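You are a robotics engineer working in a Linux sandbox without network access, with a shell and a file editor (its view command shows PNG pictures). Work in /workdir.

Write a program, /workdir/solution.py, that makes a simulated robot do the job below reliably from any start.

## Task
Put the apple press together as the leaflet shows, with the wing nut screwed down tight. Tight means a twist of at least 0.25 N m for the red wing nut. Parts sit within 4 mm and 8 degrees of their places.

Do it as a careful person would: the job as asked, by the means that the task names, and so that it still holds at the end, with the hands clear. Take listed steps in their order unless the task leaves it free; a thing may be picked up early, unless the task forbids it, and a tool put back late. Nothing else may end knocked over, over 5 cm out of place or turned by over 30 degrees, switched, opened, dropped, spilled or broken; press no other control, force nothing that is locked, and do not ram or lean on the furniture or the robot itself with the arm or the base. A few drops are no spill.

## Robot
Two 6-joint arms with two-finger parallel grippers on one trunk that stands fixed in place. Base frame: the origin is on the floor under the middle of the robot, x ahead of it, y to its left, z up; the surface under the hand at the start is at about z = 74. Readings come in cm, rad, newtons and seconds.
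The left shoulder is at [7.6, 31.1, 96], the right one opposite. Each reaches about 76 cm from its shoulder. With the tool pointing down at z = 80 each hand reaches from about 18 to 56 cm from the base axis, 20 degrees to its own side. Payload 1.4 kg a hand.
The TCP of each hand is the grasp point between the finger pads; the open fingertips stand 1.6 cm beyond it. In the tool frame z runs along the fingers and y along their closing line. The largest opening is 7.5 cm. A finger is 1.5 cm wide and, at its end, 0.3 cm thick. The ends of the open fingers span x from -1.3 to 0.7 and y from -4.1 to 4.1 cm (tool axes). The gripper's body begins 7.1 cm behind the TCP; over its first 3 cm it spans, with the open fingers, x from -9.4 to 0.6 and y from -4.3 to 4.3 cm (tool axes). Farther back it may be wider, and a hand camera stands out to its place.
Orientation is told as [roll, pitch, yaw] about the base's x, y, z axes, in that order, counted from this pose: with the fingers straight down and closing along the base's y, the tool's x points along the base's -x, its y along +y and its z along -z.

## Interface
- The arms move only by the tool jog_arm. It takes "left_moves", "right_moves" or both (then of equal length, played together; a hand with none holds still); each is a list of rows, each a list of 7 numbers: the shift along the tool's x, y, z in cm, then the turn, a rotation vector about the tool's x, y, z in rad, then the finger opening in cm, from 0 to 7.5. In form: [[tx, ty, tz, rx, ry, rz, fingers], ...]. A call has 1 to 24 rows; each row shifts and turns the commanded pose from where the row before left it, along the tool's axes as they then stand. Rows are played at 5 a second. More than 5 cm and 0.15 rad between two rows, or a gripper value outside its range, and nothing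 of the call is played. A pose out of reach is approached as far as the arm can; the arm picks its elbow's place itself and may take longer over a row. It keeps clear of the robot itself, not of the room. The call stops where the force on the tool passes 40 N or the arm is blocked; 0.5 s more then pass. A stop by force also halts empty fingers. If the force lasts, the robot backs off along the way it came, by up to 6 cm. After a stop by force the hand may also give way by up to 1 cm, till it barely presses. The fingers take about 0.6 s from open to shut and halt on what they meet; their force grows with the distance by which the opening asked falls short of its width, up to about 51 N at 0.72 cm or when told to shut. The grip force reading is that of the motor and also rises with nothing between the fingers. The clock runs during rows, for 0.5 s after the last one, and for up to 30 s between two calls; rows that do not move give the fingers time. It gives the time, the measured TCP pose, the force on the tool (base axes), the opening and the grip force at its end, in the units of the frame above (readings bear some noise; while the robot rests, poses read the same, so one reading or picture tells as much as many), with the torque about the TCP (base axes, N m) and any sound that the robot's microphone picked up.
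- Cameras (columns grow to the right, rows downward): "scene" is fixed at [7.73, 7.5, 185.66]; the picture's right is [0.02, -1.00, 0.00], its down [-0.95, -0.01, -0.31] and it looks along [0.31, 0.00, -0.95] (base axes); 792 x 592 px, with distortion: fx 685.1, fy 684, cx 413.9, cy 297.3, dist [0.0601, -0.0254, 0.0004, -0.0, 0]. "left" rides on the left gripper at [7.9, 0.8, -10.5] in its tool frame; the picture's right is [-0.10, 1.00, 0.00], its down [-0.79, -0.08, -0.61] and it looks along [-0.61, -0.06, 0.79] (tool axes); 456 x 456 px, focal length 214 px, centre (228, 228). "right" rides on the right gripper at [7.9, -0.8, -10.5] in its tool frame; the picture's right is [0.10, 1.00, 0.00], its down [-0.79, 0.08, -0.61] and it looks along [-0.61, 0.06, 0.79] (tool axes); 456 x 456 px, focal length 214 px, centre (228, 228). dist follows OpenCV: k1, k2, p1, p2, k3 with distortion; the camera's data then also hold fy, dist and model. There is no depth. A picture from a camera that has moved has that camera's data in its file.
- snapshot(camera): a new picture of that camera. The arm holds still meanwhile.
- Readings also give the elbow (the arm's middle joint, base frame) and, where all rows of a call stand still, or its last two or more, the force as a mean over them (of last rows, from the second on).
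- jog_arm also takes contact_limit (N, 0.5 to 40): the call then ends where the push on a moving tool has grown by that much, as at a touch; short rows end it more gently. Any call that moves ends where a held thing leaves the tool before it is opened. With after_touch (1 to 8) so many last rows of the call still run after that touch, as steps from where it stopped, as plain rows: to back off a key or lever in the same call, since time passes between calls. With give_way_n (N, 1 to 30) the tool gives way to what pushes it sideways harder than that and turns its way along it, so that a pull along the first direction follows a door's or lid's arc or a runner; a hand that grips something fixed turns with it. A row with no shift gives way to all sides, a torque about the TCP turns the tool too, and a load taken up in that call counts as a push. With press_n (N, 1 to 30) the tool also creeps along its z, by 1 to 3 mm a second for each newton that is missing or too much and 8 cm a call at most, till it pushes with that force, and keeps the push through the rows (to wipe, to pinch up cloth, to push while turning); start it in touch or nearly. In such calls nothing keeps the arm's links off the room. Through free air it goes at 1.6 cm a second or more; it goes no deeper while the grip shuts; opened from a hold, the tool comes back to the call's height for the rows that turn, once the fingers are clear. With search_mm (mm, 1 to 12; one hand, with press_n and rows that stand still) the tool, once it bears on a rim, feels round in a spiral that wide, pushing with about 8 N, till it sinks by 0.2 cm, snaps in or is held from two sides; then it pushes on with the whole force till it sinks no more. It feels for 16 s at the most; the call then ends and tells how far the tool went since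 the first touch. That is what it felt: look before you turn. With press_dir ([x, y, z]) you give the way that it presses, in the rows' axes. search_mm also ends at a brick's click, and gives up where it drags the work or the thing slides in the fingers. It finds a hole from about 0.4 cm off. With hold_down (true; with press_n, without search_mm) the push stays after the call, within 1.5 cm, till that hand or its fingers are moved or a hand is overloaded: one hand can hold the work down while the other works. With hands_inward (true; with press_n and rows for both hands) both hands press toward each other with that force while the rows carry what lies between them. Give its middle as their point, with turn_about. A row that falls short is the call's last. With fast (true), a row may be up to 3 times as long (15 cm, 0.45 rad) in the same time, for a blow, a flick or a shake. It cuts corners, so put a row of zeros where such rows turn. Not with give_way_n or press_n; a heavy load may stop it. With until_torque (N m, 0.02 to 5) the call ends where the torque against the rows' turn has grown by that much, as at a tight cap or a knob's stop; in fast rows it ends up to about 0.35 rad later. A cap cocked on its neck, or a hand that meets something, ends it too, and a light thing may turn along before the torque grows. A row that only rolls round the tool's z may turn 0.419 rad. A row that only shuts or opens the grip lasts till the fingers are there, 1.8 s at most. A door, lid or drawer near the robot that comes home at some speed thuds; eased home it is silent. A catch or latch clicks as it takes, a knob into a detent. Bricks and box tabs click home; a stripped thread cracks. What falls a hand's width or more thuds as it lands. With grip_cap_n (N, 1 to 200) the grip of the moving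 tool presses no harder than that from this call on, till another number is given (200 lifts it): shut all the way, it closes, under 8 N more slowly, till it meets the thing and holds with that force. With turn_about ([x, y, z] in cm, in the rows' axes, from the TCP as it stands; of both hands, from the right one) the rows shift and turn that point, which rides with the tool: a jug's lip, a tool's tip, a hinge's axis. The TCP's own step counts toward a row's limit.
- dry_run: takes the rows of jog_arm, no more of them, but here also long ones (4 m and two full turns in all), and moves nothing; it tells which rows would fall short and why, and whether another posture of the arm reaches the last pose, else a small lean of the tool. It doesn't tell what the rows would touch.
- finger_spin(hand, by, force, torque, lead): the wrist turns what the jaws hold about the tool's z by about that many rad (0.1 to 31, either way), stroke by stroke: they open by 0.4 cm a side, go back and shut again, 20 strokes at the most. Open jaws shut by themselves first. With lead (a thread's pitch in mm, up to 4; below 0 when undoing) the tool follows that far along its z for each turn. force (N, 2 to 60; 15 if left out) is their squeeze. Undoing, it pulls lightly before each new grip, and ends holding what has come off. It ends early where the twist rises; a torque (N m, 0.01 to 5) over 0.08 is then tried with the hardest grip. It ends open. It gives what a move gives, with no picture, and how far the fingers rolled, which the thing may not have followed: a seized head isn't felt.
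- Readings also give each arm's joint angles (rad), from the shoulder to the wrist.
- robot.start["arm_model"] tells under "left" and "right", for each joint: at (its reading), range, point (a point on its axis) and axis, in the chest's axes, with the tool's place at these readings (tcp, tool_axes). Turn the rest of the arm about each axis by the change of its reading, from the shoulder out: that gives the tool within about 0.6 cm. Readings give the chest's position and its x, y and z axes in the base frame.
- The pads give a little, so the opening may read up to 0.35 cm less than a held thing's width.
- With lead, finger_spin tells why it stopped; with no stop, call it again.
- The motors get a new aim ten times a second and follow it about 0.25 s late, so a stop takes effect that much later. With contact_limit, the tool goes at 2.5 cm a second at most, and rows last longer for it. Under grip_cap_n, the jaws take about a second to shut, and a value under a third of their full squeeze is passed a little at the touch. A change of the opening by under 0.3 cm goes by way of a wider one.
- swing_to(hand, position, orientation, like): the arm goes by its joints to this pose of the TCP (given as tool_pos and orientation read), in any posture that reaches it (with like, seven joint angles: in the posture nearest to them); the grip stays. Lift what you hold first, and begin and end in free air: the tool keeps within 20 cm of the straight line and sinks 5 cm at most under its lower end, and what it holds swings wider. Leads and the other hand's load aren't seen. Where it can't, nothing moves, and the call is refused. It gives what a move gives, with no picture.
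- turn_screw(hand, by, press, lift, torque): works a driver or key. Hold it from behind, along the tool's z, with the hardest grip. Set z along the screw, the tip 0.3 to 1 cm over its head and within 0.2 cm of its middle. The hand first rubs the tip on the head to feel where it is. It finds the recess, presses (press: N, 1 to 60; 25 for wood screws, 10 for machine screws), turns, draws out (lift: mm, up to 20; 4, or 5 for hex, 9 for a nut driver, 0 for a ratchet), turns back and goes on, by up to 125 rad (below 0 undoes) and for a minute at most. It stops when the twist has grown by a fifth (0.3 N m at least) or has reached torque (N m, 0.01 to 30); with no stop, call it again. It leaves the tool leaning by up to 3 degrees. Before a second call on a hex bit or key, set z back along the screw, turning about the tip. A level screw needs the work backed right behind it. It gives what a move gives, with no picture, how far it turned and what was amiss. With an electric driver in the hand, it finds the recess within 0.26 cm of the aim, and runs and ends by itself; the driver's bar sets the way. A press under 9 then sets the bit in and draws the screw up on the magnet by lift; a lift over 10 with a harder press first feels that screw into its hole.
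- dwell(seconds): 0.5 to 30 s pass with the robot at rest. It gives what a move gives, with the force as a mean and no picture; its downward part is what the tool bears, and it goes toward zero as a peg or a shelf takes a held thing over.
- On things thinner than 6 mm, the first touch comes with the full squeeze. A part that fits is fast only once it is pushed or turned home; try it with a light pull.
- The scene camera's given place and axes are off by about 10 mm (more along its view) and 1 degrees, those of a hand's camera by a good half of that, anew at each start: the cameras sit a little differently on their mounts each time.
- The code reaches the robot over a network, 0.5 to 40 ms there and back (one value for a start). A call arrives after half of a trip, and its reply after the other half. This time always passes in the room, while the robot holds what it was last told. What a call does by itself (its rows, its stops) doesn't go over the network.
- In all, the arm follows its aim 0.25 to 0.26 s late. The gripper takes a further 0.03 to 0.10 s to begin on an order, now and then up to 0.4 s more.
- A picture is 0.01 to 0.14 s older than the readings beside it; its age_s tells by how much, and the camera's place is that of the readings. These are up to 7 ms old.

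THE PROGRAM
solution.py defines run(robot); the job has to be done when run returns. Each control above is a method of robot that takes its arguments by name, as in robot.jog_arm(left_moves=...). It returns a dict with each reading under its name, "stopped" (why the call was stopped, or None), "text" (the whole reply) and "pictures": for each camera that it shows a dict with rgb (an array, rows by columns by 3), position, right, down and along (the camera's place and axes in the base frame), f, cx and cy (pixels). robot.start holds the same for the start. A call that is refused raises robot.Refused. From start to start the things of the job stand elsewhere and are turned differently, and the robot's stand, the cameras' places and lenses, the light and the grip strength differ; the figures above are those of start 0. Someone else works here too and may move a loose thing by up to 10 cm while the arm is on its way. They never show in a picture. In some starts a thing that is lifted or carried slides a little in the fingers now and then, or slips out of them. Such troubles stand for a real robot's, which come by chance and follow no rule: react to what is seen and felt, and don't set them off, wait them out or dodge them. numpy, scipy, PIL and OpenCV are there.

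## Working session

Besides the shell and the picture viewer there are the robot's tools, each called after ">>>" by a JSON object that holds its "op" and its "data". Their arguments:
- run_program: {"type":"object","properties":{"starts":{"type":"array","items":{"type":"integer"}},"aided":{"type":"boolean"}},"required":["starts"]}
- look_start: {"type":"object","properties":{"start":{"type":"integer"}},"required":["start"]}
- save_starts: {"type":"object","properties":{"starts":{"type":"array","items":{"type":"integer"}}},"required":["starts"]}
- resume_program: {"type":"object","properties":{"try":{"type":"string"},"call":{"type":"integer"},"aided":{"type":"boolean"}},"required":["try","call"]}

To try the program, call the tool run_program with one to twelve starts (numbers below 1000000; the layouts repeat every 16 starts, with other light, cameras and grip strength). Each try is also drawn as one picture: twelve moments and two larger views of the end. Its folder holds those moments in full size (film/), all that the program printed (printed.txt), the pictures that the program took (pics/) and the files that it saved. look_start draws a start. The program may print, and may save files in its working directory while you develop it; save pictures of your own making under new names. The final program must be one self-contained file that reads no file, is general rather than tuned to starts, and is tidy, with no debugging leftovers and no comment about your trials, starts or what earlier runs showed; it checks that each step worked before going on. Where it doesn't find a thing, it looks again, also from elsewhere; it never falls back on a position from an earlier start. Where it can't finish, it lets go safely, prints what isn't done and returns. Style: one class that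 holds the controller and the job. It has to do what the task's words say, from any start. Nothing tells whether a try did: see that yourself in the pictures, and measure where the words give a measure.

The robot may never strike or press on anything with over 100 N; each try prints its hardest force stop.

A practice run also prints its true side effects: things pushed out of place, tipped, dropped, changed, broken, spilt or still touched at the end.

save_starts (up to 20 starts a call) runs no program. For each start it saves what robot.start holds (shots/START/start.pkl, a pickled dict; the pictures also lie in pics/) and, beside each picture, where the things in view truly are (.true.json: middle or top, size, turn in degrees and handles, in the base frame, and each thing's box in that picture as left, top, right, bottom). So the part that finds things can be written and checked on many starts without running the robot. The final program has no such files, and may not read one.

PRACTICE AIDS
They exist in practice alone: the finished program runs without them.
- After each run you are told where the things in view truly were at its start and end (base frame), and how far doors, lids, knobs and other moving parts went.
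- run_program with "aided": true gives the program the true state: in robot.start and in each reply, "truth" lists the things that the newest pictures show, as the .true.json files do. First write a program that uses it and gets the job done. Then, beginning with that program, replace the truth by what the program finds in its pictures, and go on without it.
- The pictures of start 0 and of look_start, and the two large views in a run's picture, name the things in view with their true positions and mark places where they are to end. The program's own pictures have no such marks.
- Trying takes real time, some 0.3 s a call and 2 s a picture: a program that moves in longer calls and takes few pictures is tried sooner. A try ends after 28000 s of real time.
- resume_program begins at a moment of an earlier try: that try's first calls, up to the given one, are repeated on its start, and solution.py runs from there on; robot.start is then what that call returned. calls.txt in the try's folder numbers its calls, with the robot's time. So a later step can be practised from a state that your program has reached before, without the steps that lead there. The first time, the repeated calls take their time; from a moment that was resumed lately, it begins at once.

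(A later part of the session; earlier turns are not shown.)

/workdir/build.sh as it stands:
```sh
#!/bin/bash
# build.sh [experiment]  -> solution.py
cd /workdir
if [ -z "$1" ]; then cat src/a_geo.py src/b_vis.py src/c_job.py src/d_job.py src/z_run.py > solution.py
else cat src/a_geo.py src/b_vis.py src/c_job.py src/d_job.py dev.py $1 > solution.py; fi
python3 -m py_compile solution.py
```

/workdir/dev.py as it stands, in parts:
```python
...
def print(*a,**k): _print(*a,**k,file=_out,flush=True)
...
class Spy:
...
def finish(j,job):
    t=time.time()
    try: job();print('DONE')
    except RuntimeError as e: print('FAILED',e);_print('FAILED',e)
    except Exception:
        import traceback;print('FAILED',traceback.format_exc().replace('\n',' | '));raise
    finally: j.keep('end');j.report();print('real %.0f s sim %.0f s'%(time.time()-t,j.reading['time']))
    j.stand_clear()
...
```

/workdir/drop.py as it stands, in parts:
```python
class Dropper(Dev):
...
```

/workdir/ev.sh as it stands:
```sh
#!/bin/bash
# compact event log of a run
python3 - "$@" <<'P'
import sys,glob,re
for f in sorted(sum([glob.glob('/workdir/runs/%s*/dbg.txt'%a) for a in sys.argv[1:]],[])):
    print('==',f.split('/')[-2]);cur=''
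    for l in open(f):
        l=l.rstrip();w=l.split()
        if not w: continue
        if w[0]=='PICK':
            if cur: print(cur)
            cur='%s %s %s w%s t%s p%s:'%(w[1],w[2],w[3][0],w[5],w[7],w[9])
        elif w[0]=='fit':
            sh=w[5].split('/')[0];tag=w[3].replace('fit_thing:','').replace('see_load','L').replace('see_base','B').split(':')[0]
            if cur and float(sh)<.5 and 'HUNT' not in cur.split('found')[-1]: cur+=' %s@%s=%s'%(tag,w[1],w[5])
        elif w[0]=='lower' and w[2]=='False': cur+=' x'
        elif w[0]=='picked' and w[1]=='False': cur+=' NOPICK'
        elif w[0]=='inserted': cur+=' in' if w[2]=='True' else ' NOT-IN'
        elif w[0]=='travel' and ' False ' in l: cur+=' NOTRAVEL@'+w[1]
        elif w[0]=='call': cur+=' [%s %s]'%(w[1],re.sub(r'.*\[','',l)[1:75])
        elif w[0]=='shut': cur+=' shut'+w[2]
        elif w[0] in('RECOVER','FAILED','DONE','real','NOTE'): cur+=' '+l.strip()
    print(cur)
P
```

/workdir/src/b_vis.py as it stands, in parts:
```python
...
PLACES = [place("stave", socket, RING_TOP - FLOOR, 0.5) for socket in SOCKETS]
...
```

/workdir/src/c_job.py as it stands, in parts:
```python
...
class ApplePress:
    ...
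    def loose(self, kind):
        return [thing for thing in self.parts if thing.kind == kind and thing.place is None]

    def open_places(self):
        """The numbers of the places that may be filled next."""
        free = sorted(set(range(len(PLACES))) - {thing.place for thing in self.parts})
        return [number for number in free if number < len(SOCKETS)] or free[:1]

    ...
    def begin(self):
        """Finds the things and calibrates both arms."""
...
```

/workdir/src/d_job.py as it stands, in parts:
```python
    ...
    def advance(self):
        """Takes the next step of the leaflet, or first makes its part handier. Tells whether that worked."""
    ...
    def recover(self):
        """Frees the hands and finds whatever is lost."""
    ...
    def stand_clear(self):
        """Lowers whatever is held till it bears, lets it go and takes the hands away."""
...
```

>>> {"op": "resume_program", "data": {"try": "022_start6", "call": 501, "aided": true}}

```text
start 6: the program ran to its end; ended at 1243 s after 202 calls; force stops 0; side effects: none; picture: runs/028_start6/film.png
truly, at the start (base frame, cm): beech stave middle [45.3, 43.9, 80.0], turned -100.0 degrees; beech stave middle [44.5, 39.7, 80.0], turned -100.0 degrees; beech stave middle [43.8, 35.6, 80.0], turned -100.0 degrees; beech stave middle [43.0, 31.5, 80.0], turned -100.0 degrees; beech stave middle [42.3, 27.3, 80.0], turned -100.0 degrees; beech stave middle [39.4, 45.0, 80.0], turned -100.0 degrees; beech stave middle [38.6, 40.8, 80.0], turned -100.0 degrees; beech stave middle [37.9, 36.7, 80.0], turned -100.0 degrees; beech stave middle [37.1, 32.6, 80.0], turned -100.0 degrees; beech stave middle [36.4, 28.4, 80.0], turned -100.0 degrees; steel hoop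 middle [64.4, 42.3, 74.9], turned -170.0 degrees; round pressing plate middle [48.5, -20.8, 76.1], turned 167.0 degrees; spacer block middle [39.5, -5.3, 75.7], turned 95.0 degrees; spacer block middle [65.6, -20.7, 75.7], turned -16.0 degrees; brass thrust collar middle [68.6, 19.3, 74.6], turned -94.0 degrees; red wing nut middle [56.2, -5.8, 75.5], turned -13.0 degrees
truly, at the end (base frame, cm): beech stave middle [51.1, 6.9, 83.0], turned -125.0 degrees; beech stave middle [49.0, 13.3, 83.0], turned 161.0 degrees; beech stave middle [57.9, 16.2, 83.0], turned -127.0 degrees; beech stave middle [60.0, 9.7, 83.0], turned 162.0 degrees; beech stave middle [54.5, 5.7, 83.0], turned -89.0 degrees; beech stave middle [49.0, 9.7, 83.0], turned -163.0 degrees; beech stave middle [60.0, 13.3, 83.0], turned -161.0 degrees; beech stave middle [54.5, 17.2, 83.0], turned -90.0 degrees; steel hoop middle [54.6, 11.6, 87.3], turned -167.0 degrees; round pressing plate middle [54.5, 11.6, 80.1], turned 162.0 degrees; spacer block middle [54.6, 11.5, 87.5], turned 94.0 degrees; spacer block middle [54.5, 11.4, 84.0], turned 24.0 degrees; brass thrust collar middle [54.6, 11.5, 89.9], turned -85.0 degrees; red wing nut middle [54.5, 11.5, 93.0], turned -47.0 degrees; stave stand middle [40.8, 36.2, 75.4], turned -100.0 degrees
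```

```bash
cd /workdir && cut -c1-260 runs/028_start6/dbg.txt | grep -v "lower\|swivel\|see_load\|see_base\|travel" | head -70
```

```text
KEPT 15 call 501
PICK 501 nut left w 2.5 tilt 40 place 15 early 0.0 cost 3.7 [56.55 -6.3  74.  ]
   fit 504 left fit_thing:nut share 0.69/82 [-0.2  -0.11  0.02 -0.04  0.02 -0.91] sd [1.  0.3 0.5 0.3 0.3 0.3]
  picked True 2.42
NOTE DROP nut at [56.3 -5.5 78.4]
  inserted 511 False
  step False 15 s
NOTE HUNT nut@511
KEPT hunt511 call 511
NOTE id [54. -2. 75.]
  recognise 521 [55.5  -4.   74.75] (array([55.7 , -5.17, 75.33]), array([ 0.24,  0.97, -0.02])) 5s
  judge False nut [55.7  -5.17 75.28] base [55.03 11.  ] lean 91.2 [([56.0, -3.2, 75.2], -14.0, 90)]
NOTE found@521 [55.7  -5.17 75.28] lean 91 [([56.0, -3.2, 75.2], -14.0, 90)]
KEPT 15 call 521
PICK 521 nut right w 5.95 tilt 125 place move early 0.0 cost 53.9 [55.7  -5.17 75.28]
   fit 524 right fit_thing:nut share 0.54/112 [ 0.25 -0.07  0.07 -1.27  2.45  0.6 ] sd [0.2 0.7 0.6 0.6 0.6 0.6]
  picked True 5.95
NOTE setdown@529
NOTE True
  step True 51 s
NOTE HUNT nut@542
KEPT hunt542 call 542
NOTE id [44. -8. 76.]
  recognise 550 [43.5  -8.   75.75] (array([42.85, -8.37, 75.1 ]), array([ 0.87,  0.48, -0.02])) 4s
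  judge False nut [42.85 -8.37 75.27] base [55.03 11.  ] lean 91.0 [([44.1, -7.3, 75.2], -61.0, 90)]
NOTE found@550 [42.85 -8.37 75.27] lean 91 [([44.1, -7.3, 75.2], -61.0, 90)]
KEPT 15 call 550
PICK 550 nut right w 5.95 tilt 85 place move early 0.0 cost 18.3 [42.85 -8.37 75.27]
   fit 553 right fit_thing:nut share 0.58/109 [-0.1   0.02 -0.18  0.75 -1.09  0.1 ] sd [0.3 0.3 0.9 1.1 0.8 0.4]
  picked True 5.95
NOTE setdown@558
NOTE True
  step True 36 s
NOTE HUNT nut@571
KEPT hunt571 call 571
NOTE id [42. -8. 75.]
  recognise 578 [42.   -8.   74.75] (array([42.21, -8.83, 73.76]), array([-0.02,  0.01,  1.  ])) 5s
  judge False nut [42.21 -8.83 73.92] base [55.03 11.  ] lean 0.0 [([42.0, -8.5, 75.5], -59.0, 0)]
NOTE found@578 [42.21 -8.83 73.92] lean 0 [([42.0, -8.5, 75.5], -59.0, 0)]
KEPT 15 call 578
PICK 578 nut left w 2.5 tilt 25 place 15 early 0.0 cost 4.3 [42.21 -8.83 73.92]
   fit 584 left fit_thing:nut share 0.70/90 [-0.01 -0.27  0.16  0.    0.08  0.25] sd [0.4 0.8 0.6 0.3 0.3 0.3]
  picked True 2.42
NOTE DROP nut at [45.5 -4.  82.9]
  inserted 591 False
  step False 23 s
NOTE HUNT nut@591
KEPT hunt591 call 591
NOTE id [44. -5. 75.]
  recognise 600 [44.   -5.   75.25] (array([44.13, -5.5 , 73.81]), array([-0.02, -0.02,  1.  ])) 5s
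  judge False nut [44.13 -5.5  73.92] base [55.03 11.  ] lean 0.0 [([43.9, -5.3, 75.5], -55.0, 0)]
NOTE found@600 [44.13 -5.5  73.92] lean 0 [([43.9, -5.3, 75.5], -55.0, 0)]
KEPT 15 call 600
PICK 600 nut left w 2.5 tilt 50 place 15 early 0.0 cost 4.9 [44.13 -5.5  73.92]
   fit 606 left fit_thing:nut share 0.65/85 [ 0.02 -0.31  0.1  -0.08  0.07 -1.21] sd [0.6 1.  0.3 0.2 0.3 0.3]
  picked True 2.42
NOTE DROP nut at [44.4 -5.6 77.5]
  inserted 613 False
  step False 22 s
NOTE HUNT nut@613
KEPT hunt613 call 613
NOTE id [44. -5. 76.]
  recognise 623 [44.   -5.   74.75] (array([43.87, -5.36, 73.91]), array([-0.02, -0.02,  1.  ])) 6s
  judge False nut [43.87 -5.36 73.92] base [55.03 11.  ] lean 0.0 [([43.7, -5.0, 75.5], -56.0, 0)]
NOTE found@623 [43.87 -5.36 73.92] lean 0 [([43.7, -5.0, 75.5], -56.0, 0)]
KEPT 15 call 623
PICK 623 nut left w 2.5 tilt 30 place 15 early 0.0 cost 5.6 [43.87 -5.36 73.92]
   fit 629 left fit_thing:nut share 0.74/89 [-0.07 -0.2   0.19 -0.    0.01 -1.2 ] sd [0.5 0.8 0.5 0.3 0.3 0.3]
  picked True 2.42
NOTE DROP nut at [48.7  1.7 88.9]
```

```bash
cd /workdir && cat > x15.py <<'P'
def run(robot):
    j=Dropper(Spy(robot));rg=np.random.default_rng(int(abs(robot.start['left_tool_pos'][0]*1000+robot.start['right_force'][0]*77777+robot.start['pictures']['scene']['f']*1000)))
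    j.drops={k:[rg.uniform(0,1)] for k in ('stave1','stave6','hoop','plate','spacer','collar','nut')}
    def job():
        j.begin();n0=j.robot.n;f0=None
        for _ in range(70):
            try:
                j.recover()
                if not j.open_places(): return
                if j.open_places()!=f0: f0,n0=j.open_places(),j.robot.n
                if j.robot.n-n0>330: raise RuntimeError('too long')
                j.advance()
            except RuntimeError as e:
                print('NOTE GIVEUP',e,j.robot.n);j.stand_clear()
                n=j.open_places()[0];L=j.loose(PLACES[n].kind);L.sort(key=lambda t:(t.frame is not None,t.slot is not None));t=L[0]
                if n>10: return
                t.hand=None;t.slot=None;t.frame=j.base.frame@PLACES[n].frame;t.place=n
    finish(j,job)
P
./build.sh "drop.py x15.py"
```

```text
(no output)
```

>>> {"op": "run_program", "data": {"starts": [33,36,39,41,43,46], "aided": true}}

```text
start 33: the program ran to its end; ended at 2233 s after 1034 calls; force stops 0; side effects: none; picture: runs/029_start33/film.png
truly, at the start (base frame, cm): beech stave middle [51.0, 38.8, 80.0], turned -81.0 degrees; beech stave middle [51.6, 34.6, 80.0], turned -81.0 degrees; beech stave middle [52.3, 30.5, 80.0], turned -81.0 degrees; beech stave middle [52.9, 26.3, 80.0], turned -81.0 degrees; beech stave middle [53.6, 22.2, 80.0], turned -81.0 degrees; beech stave middle [45.0, 37.8, 80.0], turned -81.0 degrees; beech stave middle [45.7, 33.7, 80.0], turned -81.0 degrees; beech stave middle [46.4, 29.5, 80.0], turned -81.0 degrees; beech stave middle [47.0, 25.4, 80.0], turned -81.0 degrees; beech stave middle [47.7, 21.2, 80.0], turned -81.0 degrees; steel hoop middle [68.7, 37.8, 74.9], turned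 161.0 degrees; round pressing plate middle [64.6, -13.7, 76.1], turned 112.0 degrees; spacer block middle [45.1, -33.0, 75.7], turned 69.0 degrees; spacer block middle [55.1, -24.1, 75.7], turned -1.0 degrees; brass thrust collar middle [52.5, -15.7, 74.6], turned 88.0 degrees; red wing nut middle [64.4, -24.6, 75.5], turned -34.0 degrees
truly, at the end (base frame, cm): beech stave middle [63.0, 11.2, 83.0], turned -126.0 degrees; beech stave middle [59.5, 12.3, 83.0], turned -89.0 degrees; beech stave middle [50.1, 30.7, 80.0], turned -81.0 degrees; beech stave middle [54.0, 8.3, 83.0], turned -20.0 degrees; beech stave middle [62.9, 1.8, 83.0], turned -54.0 degrees; beech stave middle [65.0, 8.3, 83.0], turned -162.0 degrees; beech stave middle [59.5, 0.7, 83.0], turned -90.0 degrees; beech stave middle [56.2, 1.8, 83.0], turned -125.0 degrees; beech stave middle [69.2, -2.2, 77.6], turned -45.0 degrees; beech stave middle [65.0, 4.7, 83.0], turned -18.0 degrees; steel hoop middle [63.9, 22.7, 77.6], turned 153.0 degrees; round pressing plate middle [70.9, -12.8, 76.1], turned 109.0 degrees; spacer block middle [45.1, -33.0, 75.7], turned 69.0 degrees; spacer block middle [55.1, -24.1, 75.7], turned -1.0 degrees; brass thrust collar middle [52.5, -15.7, 74.6], turned 88.0 degrees; red wing nut middle [64.4, -24.6, 75.5], turned -34.0 degrees

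start 36: the program ran to its end; ended at 2853 s after 1151 calls; force stops 0; side effects: none; picture: runs/029_start36/film.png
truly, at the start (base frame, cm): beech stave middle [50.9, 32.3, 80.0], turned -93.0 degrees; beech stave middle [50.7, 28.1, 80.0], turned -93.0 degrees; beech stave middle [50.4, 23.9, 80.0], turned -93.0 degrees; beech stave middle [50.2, 19.7, 80.0], turned -93.0 degrees; beech stave middle [50.0, 15.6, 80.0], turned -93.0 degrees; beech stave middle [44.9, 32.7, 80.0], turned -93.0 degrees; beech stave middle [44.7, 28.5, 80.0], turned -93.0 degrees; beech stave middle [44.4, 24.3, 80.0], turned -93.0 degrees; beech stave middle [44.2, 20.1, 80.0], turned -93.0 degrees; beech stave middle [44.0, 15.9, 80.0], turned -93.0 degrees; steel hoop middle [64.7, 20.0, 74.9], turned -160.0 degrees; round pressing plate middle [68.9, -27.3, 76.1], turned -180.0 degrees; spacer block middle [47.4, -30.4, 75.7], turned -110.0 degrees; spacer block middle [59.3, -18.1, 75.7], turned 12.0 degrees; brass thrust collar middle [48.7, -19.4, 74.6], turned -131.0 degrees; red wing nut middle [40.3, -5.2, 75.5], turned -161.0 degrees
truly, at the end (base frame, cm): beech stave middle [56.1, -8.2, 83.0], turned -126.0 degrees; beech stave middle [45.3, 30.4, 77.4], turned -148.0 degrees; beech stave middle [62.9, 1.1, 83.0], turned -126.0 degrees; beech stave middle [54.0, -1.8, 83.0], turned -18.0 degrees; beech stave middle [65.0, -5.3, 83.0], turned -17.0 degrees; beech stave middle [59.5, -9.3, 83.0], turned -90.0 degrees; beech stave middle [65.1, -1.7, 83.0], turned -162.0 degrees; beech stave middle [54.0, -5.3, 83.0], turned -162.0 degrees; beech stave middle [63.0, -8.2, 83.0], turned -54.0 degrees; beech stave middle [37.8, 10.3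, 74.6], turned 178.0 degrees; steel hoop middle [64.3, 20.2, 74.9], turned -160.0 degrees; round pressing plate middle [52.8, -29.6, 77.9], turned 151.0 degrees; spacer block middle [46.1, -30.7, 75.7], turned -111.0 degrees; spacer block middle [60.2, -17.8, 75.7], turned 10.0 degrees; brass thrust collar middle [48.7, -19.4, 74.6], turned -131.0 degrees; red wing nut middle [40.3, -5.2, 75.5], turned -161.0 degrees

start 39: the program ran to its end; ended at 1204 s after 564 calls; force stops 0; side effects: none; picture: runs/029_start39/film.png
truly, at the start (base frame, cm): beech stave middle [37.3, 31.3, 80.0], turned -88.0 degrees; beech stave middle [37.5, 27.1, 80.0], turned -88.0 degrees; beech stave middle [37.6, 22.9, 80.0], turned -88.0 degrees; beech stave middle [37.8, 18.7, 80.0], turned -88.0 degrees; beech stave middle [38.0, 14.5, 80.0], turned -88.0 degrees; beech stave middle [31.3, 31.0, 80.0], turned -88.0 degrees; beech stave middle [31.5, 26.8, 80.0], turned -88.0 degrees; beech stave middle [31.7, 22.6, 80.0], turned -88.0 degrees; beech stave middle [31.8, 18.4, 80.0], turned -88.0 degrees; beech stave middle [32.0, 14.2, 80.0], turned -88.0 degrees; steel hoop middle [57.1, 22.4, 74.9], turned 94.0 degrees; round pressing plate middle [34.5, -26.5, 76.1], turned -98.0 degrees; spacer block middle [61.1, -39.0, 75.7], turned -68.0 degrees; spacer block middle [31.5, -9.9, 75.7], turned -168.0 degrees; brass thrust collar middle [45.7, -37.3, 74.6], turned -177.0 degrees; red wing nut middle [61.0, -29.6, 75.5], turned -105.0 degrees
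truly, at the end (base frame, cm): beech stave middle [55.0, -1.7, 83.0], turned -163.0 degrees; beech stave middle [49.6, -9.0, 83.0], turned -90.0 degrees; beech stave middle [46.1, -8.2, 83.0], turned -126.0 degrees; beech stave middle [52.9, 1.2, 83.0], turned -127.0 degrees; beech stave middle [52.9, -8.2, 83.0], turned -53.0 degrees; beech stave middle [45.0, 10.3, 74.6], turned -173.0 degrees; beech stave middle [49.5, 2.3, 83.0], turned -90.0 degrees; beech stave middle [44.0, -5.4, 83.0], turned -162.0 degrees; beech stave middle [44.0, -1.8, 83.0], turned 162.0 degrees; beech stave middle [55.1, -5.3, 83.0], turned -18.0 degrees; steel hoop middle [56.7, 22.5, 74.9], turned 94.0 degrees; round pressing plate middle [43.5, -14.0, 76.9], turned 5.0 degrees; spacer block middle [61.1, -39.0, 75.7], turned -68.0 degrees; spacer block middle [31.5, -9.9, 75.7], turned -168.0 degrees; brass thrust collar middle [45.7, -37.3, 74.6], turned -177.0 degrees; red wing nut middle [61.0, -29.6, 75.5], turned -105.0 degrees

start 41: the program ran to its end; ended at 2893 s after 1072 calls; force stops 0; side effects: none; picture: runs/029_start41/film.png
truly, at the start (base frame, cm): beech stave middle [37.5, 33.3, 80.0], turned -87.0 degrees; beech stave middle [37.8, 29.1, 80.0], turned -87.0 degrees; beech stave middle [38.0, 24.9, 80.0], turned -87.0 degrees; beech stave middle [38.3, 20.7, 80.0], turned -87.0 degrees; beech stave middle [38.6, 16.5, 80.0], turned -87.0 degrees; beech stave middle [31.6, 32.9, 80.0], turned -87.0 degrees; beech stave middle [31.8, 28.7, 80.0], turned -87.0 degrees; beech stave middle [32.1, 24.5, 80.0], turned -87.0 degrees; beech stave middle [32.3, 20.4, 80.0], turned -87.0 degrees; beech stave middle [32.6, 16.2, 80.0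], turned -87.0 degrees; steel hoop middle [52.7, 31.8, 74.9], turned -178.0 degrees; round pressing plate middle [36.8, -17.5, 76.1], turned -169.0 degrees; spacer block middle [31.7, -4.4, 75.7], turned -75.0 degrees; spacer block middle [56.2, -22.1, 75.7], turned -91.0 degrees; brass thrust collar middle [46.2, -32.4, 74.6], turned -171.0 degrees; red wing nut middle [48.2, -19.6, 75.5], turned -167.0 degrees
truly, at the end (base frame, cm): beech stave middle [55.0, 3.2, 83.0], turned -162.0 degrees; beech stave middle [49.6, -4.7, 83.0], turned -90.0 degrees; beech stave middle [39.0, 18.9, 77.4], turned 59.0 degrees; beech stave middle [52.9, -3.2, 83.0], turned -54.0 degrees; beech stave middle [55.1, -0.3, 83.0], turned -18.0 degrees; beech stave middle [52.9, 6.2, 83.0], turned -126.0 degrees; beech stave middle [46.1, -3.2, 83.0], turned -128.0 degrees; beech stave middle [49.5, 7.3, 83.0], turned -90.0 degrees; beech stave middle [44.0, -0.4, 83.0], turned -162.0 degrees; beech stave middle [46.1, 6.2, 83.0], turned -54.0 degrees; steel hoop middle [52.8, 30.8, 74.9], turned -174.0 degrees; round pressing plate middle [49.6, 1.6, 80.1], turned -161.0 degrees; spacer block middle [49.5, 1.6, 84.0], turned -78.0 degrees; spacer block middle [49.5, 1.6, 87.5], turned -87.0 degrees; brass thrust collar middle [49.3, -3.3, 81.6], turned -172.0 degrees; red wing nut middle [48.2, -19.6, 75.5], turned -167.0 degrees

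start 43: the program ran to its end; ended at 1492 s after 728 calls; force stops 0; side effects: none; picture: runs/029_start43/film.png
truly, at the start (base frame, cm): beech stave middle [42.2, 46.3, 80.0], turned -78.0 degrees; beech stave middle [43.1, 42.2, 80.0], turned -78.0 degrees; beech stave middle [43.9, 38.1, 80.0], turned -78.0 degrees; beech stave middle [44.8, 34.0, 80.0], turned -78.0 degrees; beech stave middle [45.7, 29.9, 80.0], turned -78.0 degrees; beech stave middle [36.3, 45.1, 80.0], turned -78.0 degrees; beech stave middle [37.2, 41.0, 80.0], turned -78.0 degrees; beech stave middle [38.1, 36.9, 80.0], turned -78.0 degrees; beech stave middle [38.9, 32.8, 80.0], turned -78.0 degrees; beech stave middle [39.8, 28.7, 80.0], turned -78.0 degrees; steel hoop middle [59.1, 39.1, 74.9], turned -177.0 degrees; round pressing plate middle [43.9, -7.9, 76.1], turned -21.0 degrees; spacer block middle [46.3, -26.2, 75.7], turned 162.0 degrees; spacer block middle [44.6, -18.4, 75.7], turned 8.0 degrees; brass thrust collar middle [56.1, -9.7, 74.6], turned -176.0 degrees; red wing nut middle [52.8, -26.8, 75.5], turned 82.0 degrees
truly, at the end (base frame, cm):

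start 46: the program ran to its end; ended at 3198 s after 1269 calls; force stops 1, the hardest at 40 N; side effects: none; picture: runs/029_start46/film.png
truly, at the start (base frame, cm): beech stave middle [45.2, 36.1, 80.0], turned -94.0 degrees; beech stave middle [44.9, 31.9, 80.0], turned -94.0 degrees; beech stave middle [44.5, 27.7, 80.0], turned -94.0 degrees; beech stave middle [44.2, 23.5, 80.0], turned -94.0 degrees; beech stave middle [43.9, 19.4, 80.0], turned -94.0 degrees; beech stave middle [39.2, 36.6, 80.0], turned -94.0 degrees; beech stave middle [38.9, 32.4, 80.0], turned -94.0 degrees; beech stave middle [38.6, 28.2, 80.0], turned -94.0 degrees; beech stave middle [38.2, 24.0, 80.0], turned -94.0 degrees; beech stave middle [37.9, 19.8, 80.0], turned -94.0 degrees; steel hoop middle [58.3, 19.1, 74.9], turned 180.0 degrees; round pressing plate middle [42.8, -22.6, 76.1], turned -26.0 degrees; spacer block middle [75.1, -31.8, 75.7], turned -174.0 degrees; spacer block middle [62.9, -38.5, 75.7], turned 87.0 degrees; brass thrust collar middle [62.6, -21.2, 74.6], turned -115.0 degrees; red wing nut middle [32.1, -27.4, 75.5], turned -54.0 degrees
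truly, at the end (base frame, cm): beech stave middle [55.0, -1.8, 83.0], turned -162.0 degrees; beech stave middle [40.9, -9.7, 74.6], turned 98.0 degrees; beech stave middle [46.2, -8.2, 83.0], turned -125.0 degrees; beech stave middle [52.9, -8.2, 83.0], turned 126.0 degrees; beech stave middle [34.3, -14.5, 74.6], turned 103.0 degrees; beech stave middle [46.1, 1.1, 83.0], turned -55.0 degrees; beech stave middle [52.9, 1.2, 83.0], turned -127.0 degrees; beech stave middle [49.6, -9.3, 83.0], turned -92.0 degrees; beech stave middle [44.1, -5.4, 83.0], turned -161.0 degrees; beech stave middle [55.0, -5.3, 83.0], turned -18.0 degrees; steel hoop middle [54.8, 10.0, 77.9], turned 180.0 degrees; round pressing plate middle [49.7, -3.5, 80.1], turned -26.0 degrees; spacer block middle [49.6, -3.4, 87.5], turned -170.0 degrees; spacer block middle [49.6, -3.5, 84.0], turned 92.0 degrees; brass thrust collar middle [54.9, -10.2, 79.5], turned -114.0 degrees; red wing nut middle [32.1, -27.4, 75.5], turned -54.0 degrees
```

```bash
cd /workdir; cat > ev2.sh <<'P'
#!/bin/bash
./ev.sh "$@" | sed 's/NOTE //g; s/\[[0-9]* stops so far[^]]*\]*//g; s/ [a-zA-Z]*@[0-9]*=0\.[0-9]*\/[0-9]*//g; s/  */ /g' | grep -v ":\( x\)* in$" | cut -c1-${W:-420}
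P
chmod +x ev2.sh; ./ev2.sh 029_start33 029_start36 029_start39
```

```text
== 029_start33
68 stave r w1.2 t75 p6: DROP stave at [66.6 -2.6 95.7] [78 heard: thud']] NOTRAVEL@79 NOT-IN HUNT stave@79 id [66. -0. 81.] found@91 [71.01 7.45 76.78] lean 89 [([65.0, 4.7, 83.0], -18.0, 0)]
91 stave r w1.2 t75 p6: x x cross@131 True [-1.8 -1.1 1.4 0.2 -0.2 0.2] x in
166 stave l w1.2 t65 p8: x x cross@209 True [ 0.4 0.3 1.8 -0.7 -0.3 0.1] in
230 stave l w1.2 t40 p9: cross@246 True slid [ 0. -0.5 0.1 0.8 0.8 0.1] x in
331 stave l w1.2 t35 p4: DROP stave at [51.8 30.9 91.3] NOTRAVEL@341 NOT-IN HUNT stave@341 id [54. 18. 75.] id [50. 22. 78.] found@369 [49.33 24.67 77.65] lean 89 [([52.9, 26.3, 80.0], -81.0, 0)]
369 stave l w2.8 t65 p2: NOPICK
379 stave l w2.8 t65 p2: [384 the left forearm leant on something, up to 23 N']] [385 the left forearm leant on something, up to 29 N', 'stopped in row 2 (left ] [386 the left forearm leant on something, up to 9 N']] [387 the left forearm leant on something, up to 8 N']] [388 the left forearm leant on something, up to 8 N']] NOPICK
388 stave l w2.8 t85 p2: NOPICK
398 stave l w2.8 t75 p2: NOPICK
407 stave l w2.8 t75 p2: NOPICK
416 stave l w2.8 t65 p2: NOPICK
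425 stave l w2.8 t65 p2: [429 the left forearm leant on something, up to 9 N']] [430 the left forearm leant on something, up to 30 N', 'stopped in row 6 (left ] [431 the left forearm leant on something, up to 4 N']] NOPICK
432 stave l w2.8 t65 p2: NOPICK
442 stave l w2.8 t75 p2: NOPICK
451 stave l w2.8 t65 p2: [455 the left forearm leant on something, up to 15 N']] [456 the left forearm leant on something, up to 45 N', 'hardest press of base, ] [457 the left forearm leant on something, up to 16 N', 'hardest press of base, ] [458 the left forearm leant on something, up to 12 N', 'hardest press of base, ] NOPICK
458 stave l w2.8 t85 p2: [459 hardest press of base, trunk or arm so far: 45 N']] [460 hardest press of base, trunk or arm so far: 45 N']] [461 hardest press of base, trunk or arm so far: 45 N']] [463 hardest press of base, trunk or arm so far: 45 N']] [464 hardest press of base, trunk or arm so far: 45 N']] [465 hardest press of base, trunk or arm so far: 45 N']] [466 hardest press of base, trunk or arm so far: 45 N
468 stave l w2.8 t85 p2: [469 hardest press of base, trunk or arm so far: 45 N']] [470 hardest press of base, trunk or arm so far: 45 N']] [472 hardest press of base, trunk or arm so far: 45 N']] [473 hardest press of base, trunk or arm so far: 45 N']] [474 hardest press of base, trunk or arm so far: 45 N']] [475 hardest press of base, trunk or arm so far: 45 N']] [476 hardest press of base, trunk or arm so far: 45 N
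477 stave l w2.8 t75 p2: [478 hardest press of base, trunk or arm so far: 45 N']] [479 hardest press of base, trunk or arm so far: 45 N']] [481 hardest press of base, trunk or arm so far: 45 N']] [482 hardest press of base, trunk or arm so far: 45 N']] [483 hardest press of base, trunk or arm so far: 45 N']] [484 hardest press of base, trunk or arm so far: 45 N']] [485 hardest press of base, trunk or arm so far: 45 N
486 stave l w2.8 t85 p2: [487 hardest press of base, trunk or arm so far: 45 N']] [488 hardest press of base, trunk or arm so far: 45 N']] [490 hardest press of base, trunk or arm so far: 45 N']] [491 hardest press of base, trunk or arm so far: 45 N']] [492 hardest press of base, trunk or arm so far: 45 N']] [493 hardest press of base, trunk or arm so far: 45 N']] [494 hardest press of base, trunk or arm so far: 45 N
495 stave l w2.8 t75 p2: [496 hardest press of base, trunk or arm so far: 45 N']] [497 hardest press of base, trunk or arm so far: 45 N']] [499 hardest press of base, trunk or arm so far: 45 N']] [500 hardest press of base, trunk or arm so far: 45 N']] [501 hardest press of base, trunk or arm so far: 45 N']] [502 hardest press of base, trunk or arm so far: 45 N']] [503 hardest press of base, trunk or arm so far: 45 N
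504 stave l w2.8 t85 p2: [505 hardest press of base, trunk or arm so far: 45 N']] [506 hardest press of base, trunk or arm so far: 45 N']] [508 hardest press of base, trunk or arm so far: 45 N']] [509 hardest press of base, trunk or arm so far: 45 N']] [510 hardest press of base, trunk or arm so far: 45 N']] [511 hardest press of base, trunk or arm so far: 45 N']] [512 hardest press of base, trunk or arm so far: 45 N
513 stave l w2.8 t85 p2: [514 hardest press of base, trunk or arm so far: 45 N']] [515 hardest press of base, trunk or arm so far: 45 N']] [517 hardest press of base, trunk or arm so far: 45 N']] [518 hardest press of base, trunk or arm so far: 45 N']] [519 hardest press of base, trunk or arm so far: 45 N']] [520 hardest press of base, trunk or arm so far: 45 N']] [521 hardest press of base, trunk or arm so far: 45 N
522 stave l w2.8 t75 p2: [523 hardest press of base, trunk or arm so far: 45 N']] [524 hardest press of base, trunk or arm so far: 45 N']] [526 hardest press of base, trunk or arm so far: 45 N']] [527 hardest press of base, trunk or arm so far: 45 N']] [528 hardest press of base, trunk or arm so far: 45 N']] [529 hardest press of base, trunk or arm so far: 45 N']] [530 hardest press of base, trunk or arm so far: 45 N
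531 stave l w2.8 t65 p2: [532 hardest press of base, trunk or arm so far: 45 N']] [533 hardest press of base, trunk or arm so far: 45 N']] [535 hardest press of base, trunk or arm so far: 45 N']] [536 the left forearm leant on something, up to 32 N', 'hardest press of base, ] [537 the left forearm leant on something, up to 9 N', 'hardest press of base, t] [538 the left forearm leant on something, up to 9 N', 'hardest
538 stave l w2.8 t75 p2: [539 hardest press of base, trunk or arm so far: 45 N']] [540 hardest press of base, trunk or arm so far: 45 N']] [541 hardest press of base, trunk or arm so far: 45 N']] [543 hardest press of base, trunk or arm so far: 45 N']] [544 hardest press of base, trunk or arm so far: 45 N']] [545 hardest press of base, trunk or arm so far: 45 N']] [546 hardest press of base, trunk or arm so far: 45 N
548 stave l w2.8 t85 p2: [549 hardest press of base, trunk or arm so far: 45 N']] [550 hardest press of base, trunk or arm so far: 45 N']] [552 hardest press of base, trunk or arm so far: 45 N']] [553 hardest press of base, trunk or arm so far: 45 N']] [554 hardest press of base, trunk or arm so far: 45 N']] [555 hardest press of base, trunk or arm so far: 45 N']] [556 hardest press of base, trunk or arm so far: 45 N
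557 stave l w2.8 t65 p2: [558 hardest press of base, trunk or arm so far: 45 N']] [559 hardest press of base, trunk or arm so far: 45 N']] [561 hardest press of base, trunk or arm so far: 45 N']] [562 hardest press of base, trunk or arm so far: 45 N']] [563 hardest press of base, trunk or arm so far: 45 N']] [564 hardest press of base, trunk or arm so far: 45 N']] [565 hardest press of base, trunk or arm so far: 45 N
566 stave l w2.8 t65 p2: [567 hardest press of base, trunk or arm so far: 45 N']] [568 hardest press of base, trunk or arm so far: 45 N']] [570 hardest press of base, trunk or arm so far: 45 N']] [571 the left forearm leant on something, up to 16 N', 'hardest press of base, ] [572 the left forearm leant on something, up to 18 N', 'hardest press of base, ] [573 the left forearm leant on something, up to 22 N', 'hardes
575 stave l w2.8 t85 p2: [576 hardest press of base, trunk or arm so far: 45 N']] [577 hardest press of base, trunk or arm so far: 45 N']] [579 hardest press of base, trunk or arm so far: 45 N']] [580 hardest press of base, trunk or arm so far: 45 N']] [581 hardest press of base, trunk or arm so far: 45 N']] [582 hardest press of base, trunk or arm so far: 45 N']] [583 hardest press of base, trunk or arm so far: 45 N
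584 stave l w2.8 t75 p2: [585 hardest press of base, trunk or arm so far: 45 N']] [586 hardest press of base, trunk or arm so far: 45 N']] [588 hardest press of base, trunk or arm so far: 45 N']] [589 hardest press of base, trunk or arm so far: 45 N']] [590 hardest press of base, trunk or arm so far: 45 N']] [591 hardest press of base, trunk or arm so far: 45 N']] [592 hardest press of base, trunk or arm so far: 45 N
593 stave l w2.8 t85 p2: [594 hardest press of base, trunk or arm so far: 45 N']] [595 hardest press of base, trunk or arm so far: 45 N']] [597 hardest press of base, trunk or arm so far: 45 N']] [598 hardest press of base, trunk or arm so far: 45 N']] [599 hardest press of base, trunk or arm so far: 45 N']] [600 hardest press of base, trunk or arm so far: 45 N']] [601 hardest press of base, trunk or arm so far: 45 N
602 stave l w2.8 t75 p2: [603 hardest press of base, trunk or arm so far: 45 N']] [604 hardest press of base, trunk or arm so far: 45 N']] [606 hardest press of base, trunk or arm so far: 45 N']] [607 hardest press of base, trunk or arm so far: 45 N']] [608 hardest press of base, trunk or arm so far: 45 N']] [609 hardest press of base, trunk or arm so far: 45 N']] [610 hardest press of base, trunk or arm so far: 45 N
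611 stave l w2.8 t75 p2: [612 hardest press of base, trunk or arm so far: 45 N']] [613 hardest press of base, trunk or arm so far: 45 N']] [615 hardest press of base, trunk or arm so far: 45 N']] [616 hardest press of base, trunk or arm so far: 45 N']] [617 hardest press of base, trunk or arm so far: 45 N']] [618 hardest press of base, trunk or arm so far: 45 N']] [619 hardest press of base, trunk or arm so far: 45 N
620 stave l w2.8 t65 p2: [621 hardest press of base, trunk or arm so far: 45 N']] [622 hardest press of base, trunk or arm so far: 45 N']] [624 hardest press of base, trunk or arm so far: 45 N']] [625 the left forearm leant on something, up to 9 N', 'hardest press of base, t] [626 the left forearm leant on something, up to 14 N', 'hardest press of base, ] [627 the left forearm leant on something, up to 14 N', 'hardes
629 stave l w2.8 t85 p2: [630 hardest press of base, trunk or arm so far: 45 N']] [631 hardest press of base, trunk or arm so far: 45 N']] [633 hardest press of base, trunk or arm so far: 45 N']] [634 hardest press of base, trunk or arm so far: 45 N']] [635 hardest press of base, trunk or arm so far: 45 N']] [636 hardest press of base, trunk or arm so far: 45 N']] [637 hardest press of base, trunk or arm so far: 45 N
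638 stave l w2.8 t85 p2: [639 hardest press of base, trunk or arm so far: 45 N']] [640 hardest press of base, trunk or arm so far: 45 N']] [642 hardest press of base, trunk or arm so far: 45 N']] [643 hardest press of base, trunk or arm so far: 45 N']] [644 hardest press of base, trunk or arm so far: 45 N']] [645 hardest press of base, trunk or arm so far: 45 N']] [646 hardest press of base, trunk or arm so far: 45 N
647 stave l w2.8 t65 p2: [648 hardest press of base, trunk or arm so far: 45 N']] [649 hardest press of base, trunk or arm so far: 45 N']] [651 hardest press of base, trunk or arm so far: 45 N']] [652 hardest press of base, trunk or arm so far: 45 N']] [653 hardest press of base, trunk or arm so far: 45 N']] [654 hardest press of base, trunk or arm so far: 45 N']] [655 hardest press of base, trunk or arm so far: 45 N
656 stave l w2.8 t75 p2: [657 hardest press of base, trunk or arm so far: 45 N']] [658 hardest press of base, trunk or arm so far: 45 N']] [660 hardest press of base, trunk or arm so far: 45 N']] [661 hardest press of base, trunk or arm so far: 45 N']] [662 hardest press of base, trunk or arm so far: 45 N']] [663 hardest press of base, trunk or arm so far: 45 N']] [664 hardest press of base, trunk or arm so far: 45 N
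667 stave l w1.2 t40 p4: [668 hardest press of base, trunk or arm so far: 45 N']] [669 hardest press of base, trunk or arm so far: 45 N']] [671 hardest press of base, trunk or arm so far: 45 N']] [672 hardest press of base, trunk or arm so far: 45 N']] [673 hardest press of base, trunk or arm so far: 45 N']] [674 hardest press of base, trunk or arm so far: 45 N']] [675 hardest press of base, trunk or arm so far: 45 N
705 stave l w1.2 t25 pmove: [706 hardest press of base, trunk or arm so far: 45 N']] [707 hardest press of base, trunk or arm so far: 45 N']] [709 hardest press of base, trunk or arm so far: 45 N']] [710 hardest press of base, trunk or arm so far: 45 N']] [711 hardest press of base, trunk or arm so far: 45 N']] [712 hardest press of base, trunk or arm so far: 45 N']] [713 hardest press of base, trunk or arm so far: 4
726 stave r w1.2 t45 p2: [727 hardest press of base, trunk or arm so far: 45 N']] [728 hardest press of base, trunk or arm so far: 45 N']] [729 hardest press of base, trunk or arm so far: 45 N']] [730 hardest press of base, trunk or arm so far: 45 N']] [731 hardest press of base, trunk or arm so far: 45 N']] [733 hardest press of base, trunk or arm so far: 45 N']] [734 hardest press of base, trunk or arm so far: 45 N
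758 hoop l w2.4 t35 p10: [759 hardest press of base, trunk or arm so far: 45 N']] [760 hardest press of base, trunk or arm so far: 45 N']] [761 hardest press of base, trunk or arm so far: 45 N']] [763 hardest press of base, trunk or arm so far: 45 N']] [764 hardest press of base, trunk or arm so far: 45 N']] [765 hardest press of base, trunk or arm so far: 45 N']] [766 hardest press of base, trunk or arm so far: 45 N
1001 plate r w4.0 t55 p11: [1002 hardest press of base, trunk or arm so far: 45 N']] [1003 hardest press of base, trunk or arm so far: 45 N']] [1004 hardest press of base, trunk or arm so far: 45 N']] [1006 hardest press of base, trunk or arm so far: 45 N']] [1007 hardest press of base, trunk or arm so far: 45 N']] [1008 hardest press of base, trunk or arm so far: 45 N']] [1009 hardest press of base, trunk or arm so 
== 029_start36
67 stave r w1.2 t55 p6: DROP stave at [48.4 5.7 87.2] NOTRAVEL@77 NOT-IN HUNT stave@77 id [ 55. -14. 80.] id [ 54. -14. 76.] id [ 62. -14. 75.] id [ 66. -12. 75.] id [52. 5. 75.] id [54. 8. 76.] id [58. 8. 75.] id [ 58. -14. 75.] id [52. 10. 78.] id [62. 9. 75.] id [56. 12. 75.] id [ 62. -20. 75.] id [48. 12. 78.] id [70. 0. 76.] id [54. 14. 77.] id [57. 16. 75.] id [46. 15. 79.] found@384 [46.02 18.05 77.43] lean 90
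384 stave l w2.8 t65 p2: NOPICK
393 stave l w2.8 t65 p2: NOPICK GIVEUP too long 402
404 stave r w1.2 t70 p6: x x cross@444 True [-1.3 -1. 1.6 -0. 0.1 -0.3] x in
557 stave l w1.2 t50 p9: DROP stave at [51.6 25.1 92.6] [566 heard: thud']] NOTRAVEL@567 NOT-IN HUNT stave@567 id [56. 16. 75.] id [56. 20. 76.] id [58. 12. 75.] id [64. 20. 75.] id [58. 23. 75.] id [62. 11. 75.] id [50. 17. 77.] found@687 [46.81 18.04 76.46] lean 90 [([50.2, 19.7, 80.0], -93.0, 0)]
687 stave l w2.8 t85 p1: NOPICK
699 stave l w2.8 t85 p2: NOPICK
708 stave l w2.8 t75 p2: NOPICK
717 stave l w2.8 t65 p2: NOPICK
726 stave l w2.8 t75 p2: NOPICK
735 stave l w2.8 t55 p2: NOPICK
744 stave l w2.8 t85 p2: NOPICK
753 stave l w2.8 t55 p2: NOPICK
762 stave l w2.8 t75 p2: NOPICK
771 stave l w2.8 t45 p2: NOPICK
780 stave l w2.8 t85 p2: NOPICK
789 stave l w2.8 t45 p2: NOPICK
798 stave l w2.8 t55 p2: NOPICK
807 stave l w2.8 t55 p2: NOPICK
816 stave l w2.8 t65 p2: NOPICK
825 stave l w2.8 t45 p2: NOPICK
834 stave l w2.8 t55 p2: NOPICK
843 stave l w2.8 t55 p2: NOPICK
852 stave l w2.8 t45 p2: NOPICK
861 stave l w2.8 t65 p2: NOPICK
870 stave l w2.8 t45 p2: NOPICK
879 stave l w2.8 t65 p2: NOPICK GIVEUP too long 888
890 stave r w1.2 t70 p2: NOPICK
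926 stave l w1.2 t45 p9: NOPICK
935 stave l w1.2 t55 p9: NOPICK
940 stave l w1.2 t25 pmove: setdown@948 True
1020 hoop l w2.4 t45 p10: DROP hoop at [64.2 18.9 78.3] NOTRAVEL@1030 NOT-IN HUNT hoop@1030 id [63. 14. 76.] found@1040 [64.18 19.63 75.93] lean 180 [([64.3, 20.2, 74.9], -160.0, 0)] GIVEUP neither hand can get at the hoop 1040
1042 plate r w4.0 t45 p11: NOPICK HUNT plate@1046 id [ 65. -26. 75.] id [ 62. -32. 75.] id [ 60. -24. 75.] id [ 59. -28. 75.] id [ 80. -14. 79.] id [ 46. -30. 78.] id [ 56. -20. 78.] found@1131 [ 61.3 -27.66 74. ] lean 0 [([61.7, -27.4, 76.1], -179.0, 0)]
1131 plate r w4.0 t40 p11: DROP plate at [59.6 -7.4 93.8] NOTRAVEL@1141 NOT-IN HUNT plate@1141 id [ 54. -26. 76.] found@1150 [ 52.26 -30. 78.73] lean 154 [([52.8, -29.6, 77.9], 151.0, 26)] GIVEUP neither hand can get at the plate 1150 DONE real 3048 s sim 2853 s
== 029_start39
69 stave r w1.2 t35 p6: DROP stave at [37.5 0.8 89.5] NOTRAVEL@79 NOT-IN HUNT stave@79 id [30. -3. 76.] found@88 [29.57 -2.11 75.45] lean 89 [([30.5, -1.9, 75.4], -55.0, 90)]
88 stave r w1.2 t85 p6: x x cross@128 True [ 0. -0.2 0.5 -0.3 0. 0. ] x x x cross@169 True [-1.8 -1.7 0.1 -2. 2.3 -0.3] x in
337 stave l w1.2 t25 p0: DROP stave at [40.8 14.9 88.1] NOTRAVEL@347 NOT-IN HUNT stave@347 id [53. 6. 81.] id [53. 6. 75.] id [53. -5. 84.] found@400 [53.62 -3.13 83.44] lean 1 [([55.0, -1.7, 83.0], -163.0, 0)]
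455 stave l w1.2 t25 p2: x in GIVEUP neither hand can get at the stave 494
496 hoop l w2.4 t20 p10: DROP hoop at [56.4 21.3 77. ] NOTRAVEL@506 NOT-IN HUNT hoop@506 id [56. 16. 75.] found@514 [56.25 21.68 75.94] lean 180 [([56.7, 22.5, 74.9], 94.0, 0)] GIVEUP neither hand can get at the hoop 514
515 plate r w4.0 t25 p11: DROP plate at [47. -6.9 93.7] NOTRAVEL@525 NOT-IN HUNT plate@525 id [ 44. -12. 81.] id [ 46. -14. 75.] found@562 [ 41.91 -16.18 78.49] lean 136 [([43.5, -14.0, 76.9], 5.0, 136)] GIVEUP neither hand can get at the plate 562 DONE real 1515 s sim 1204 s
```

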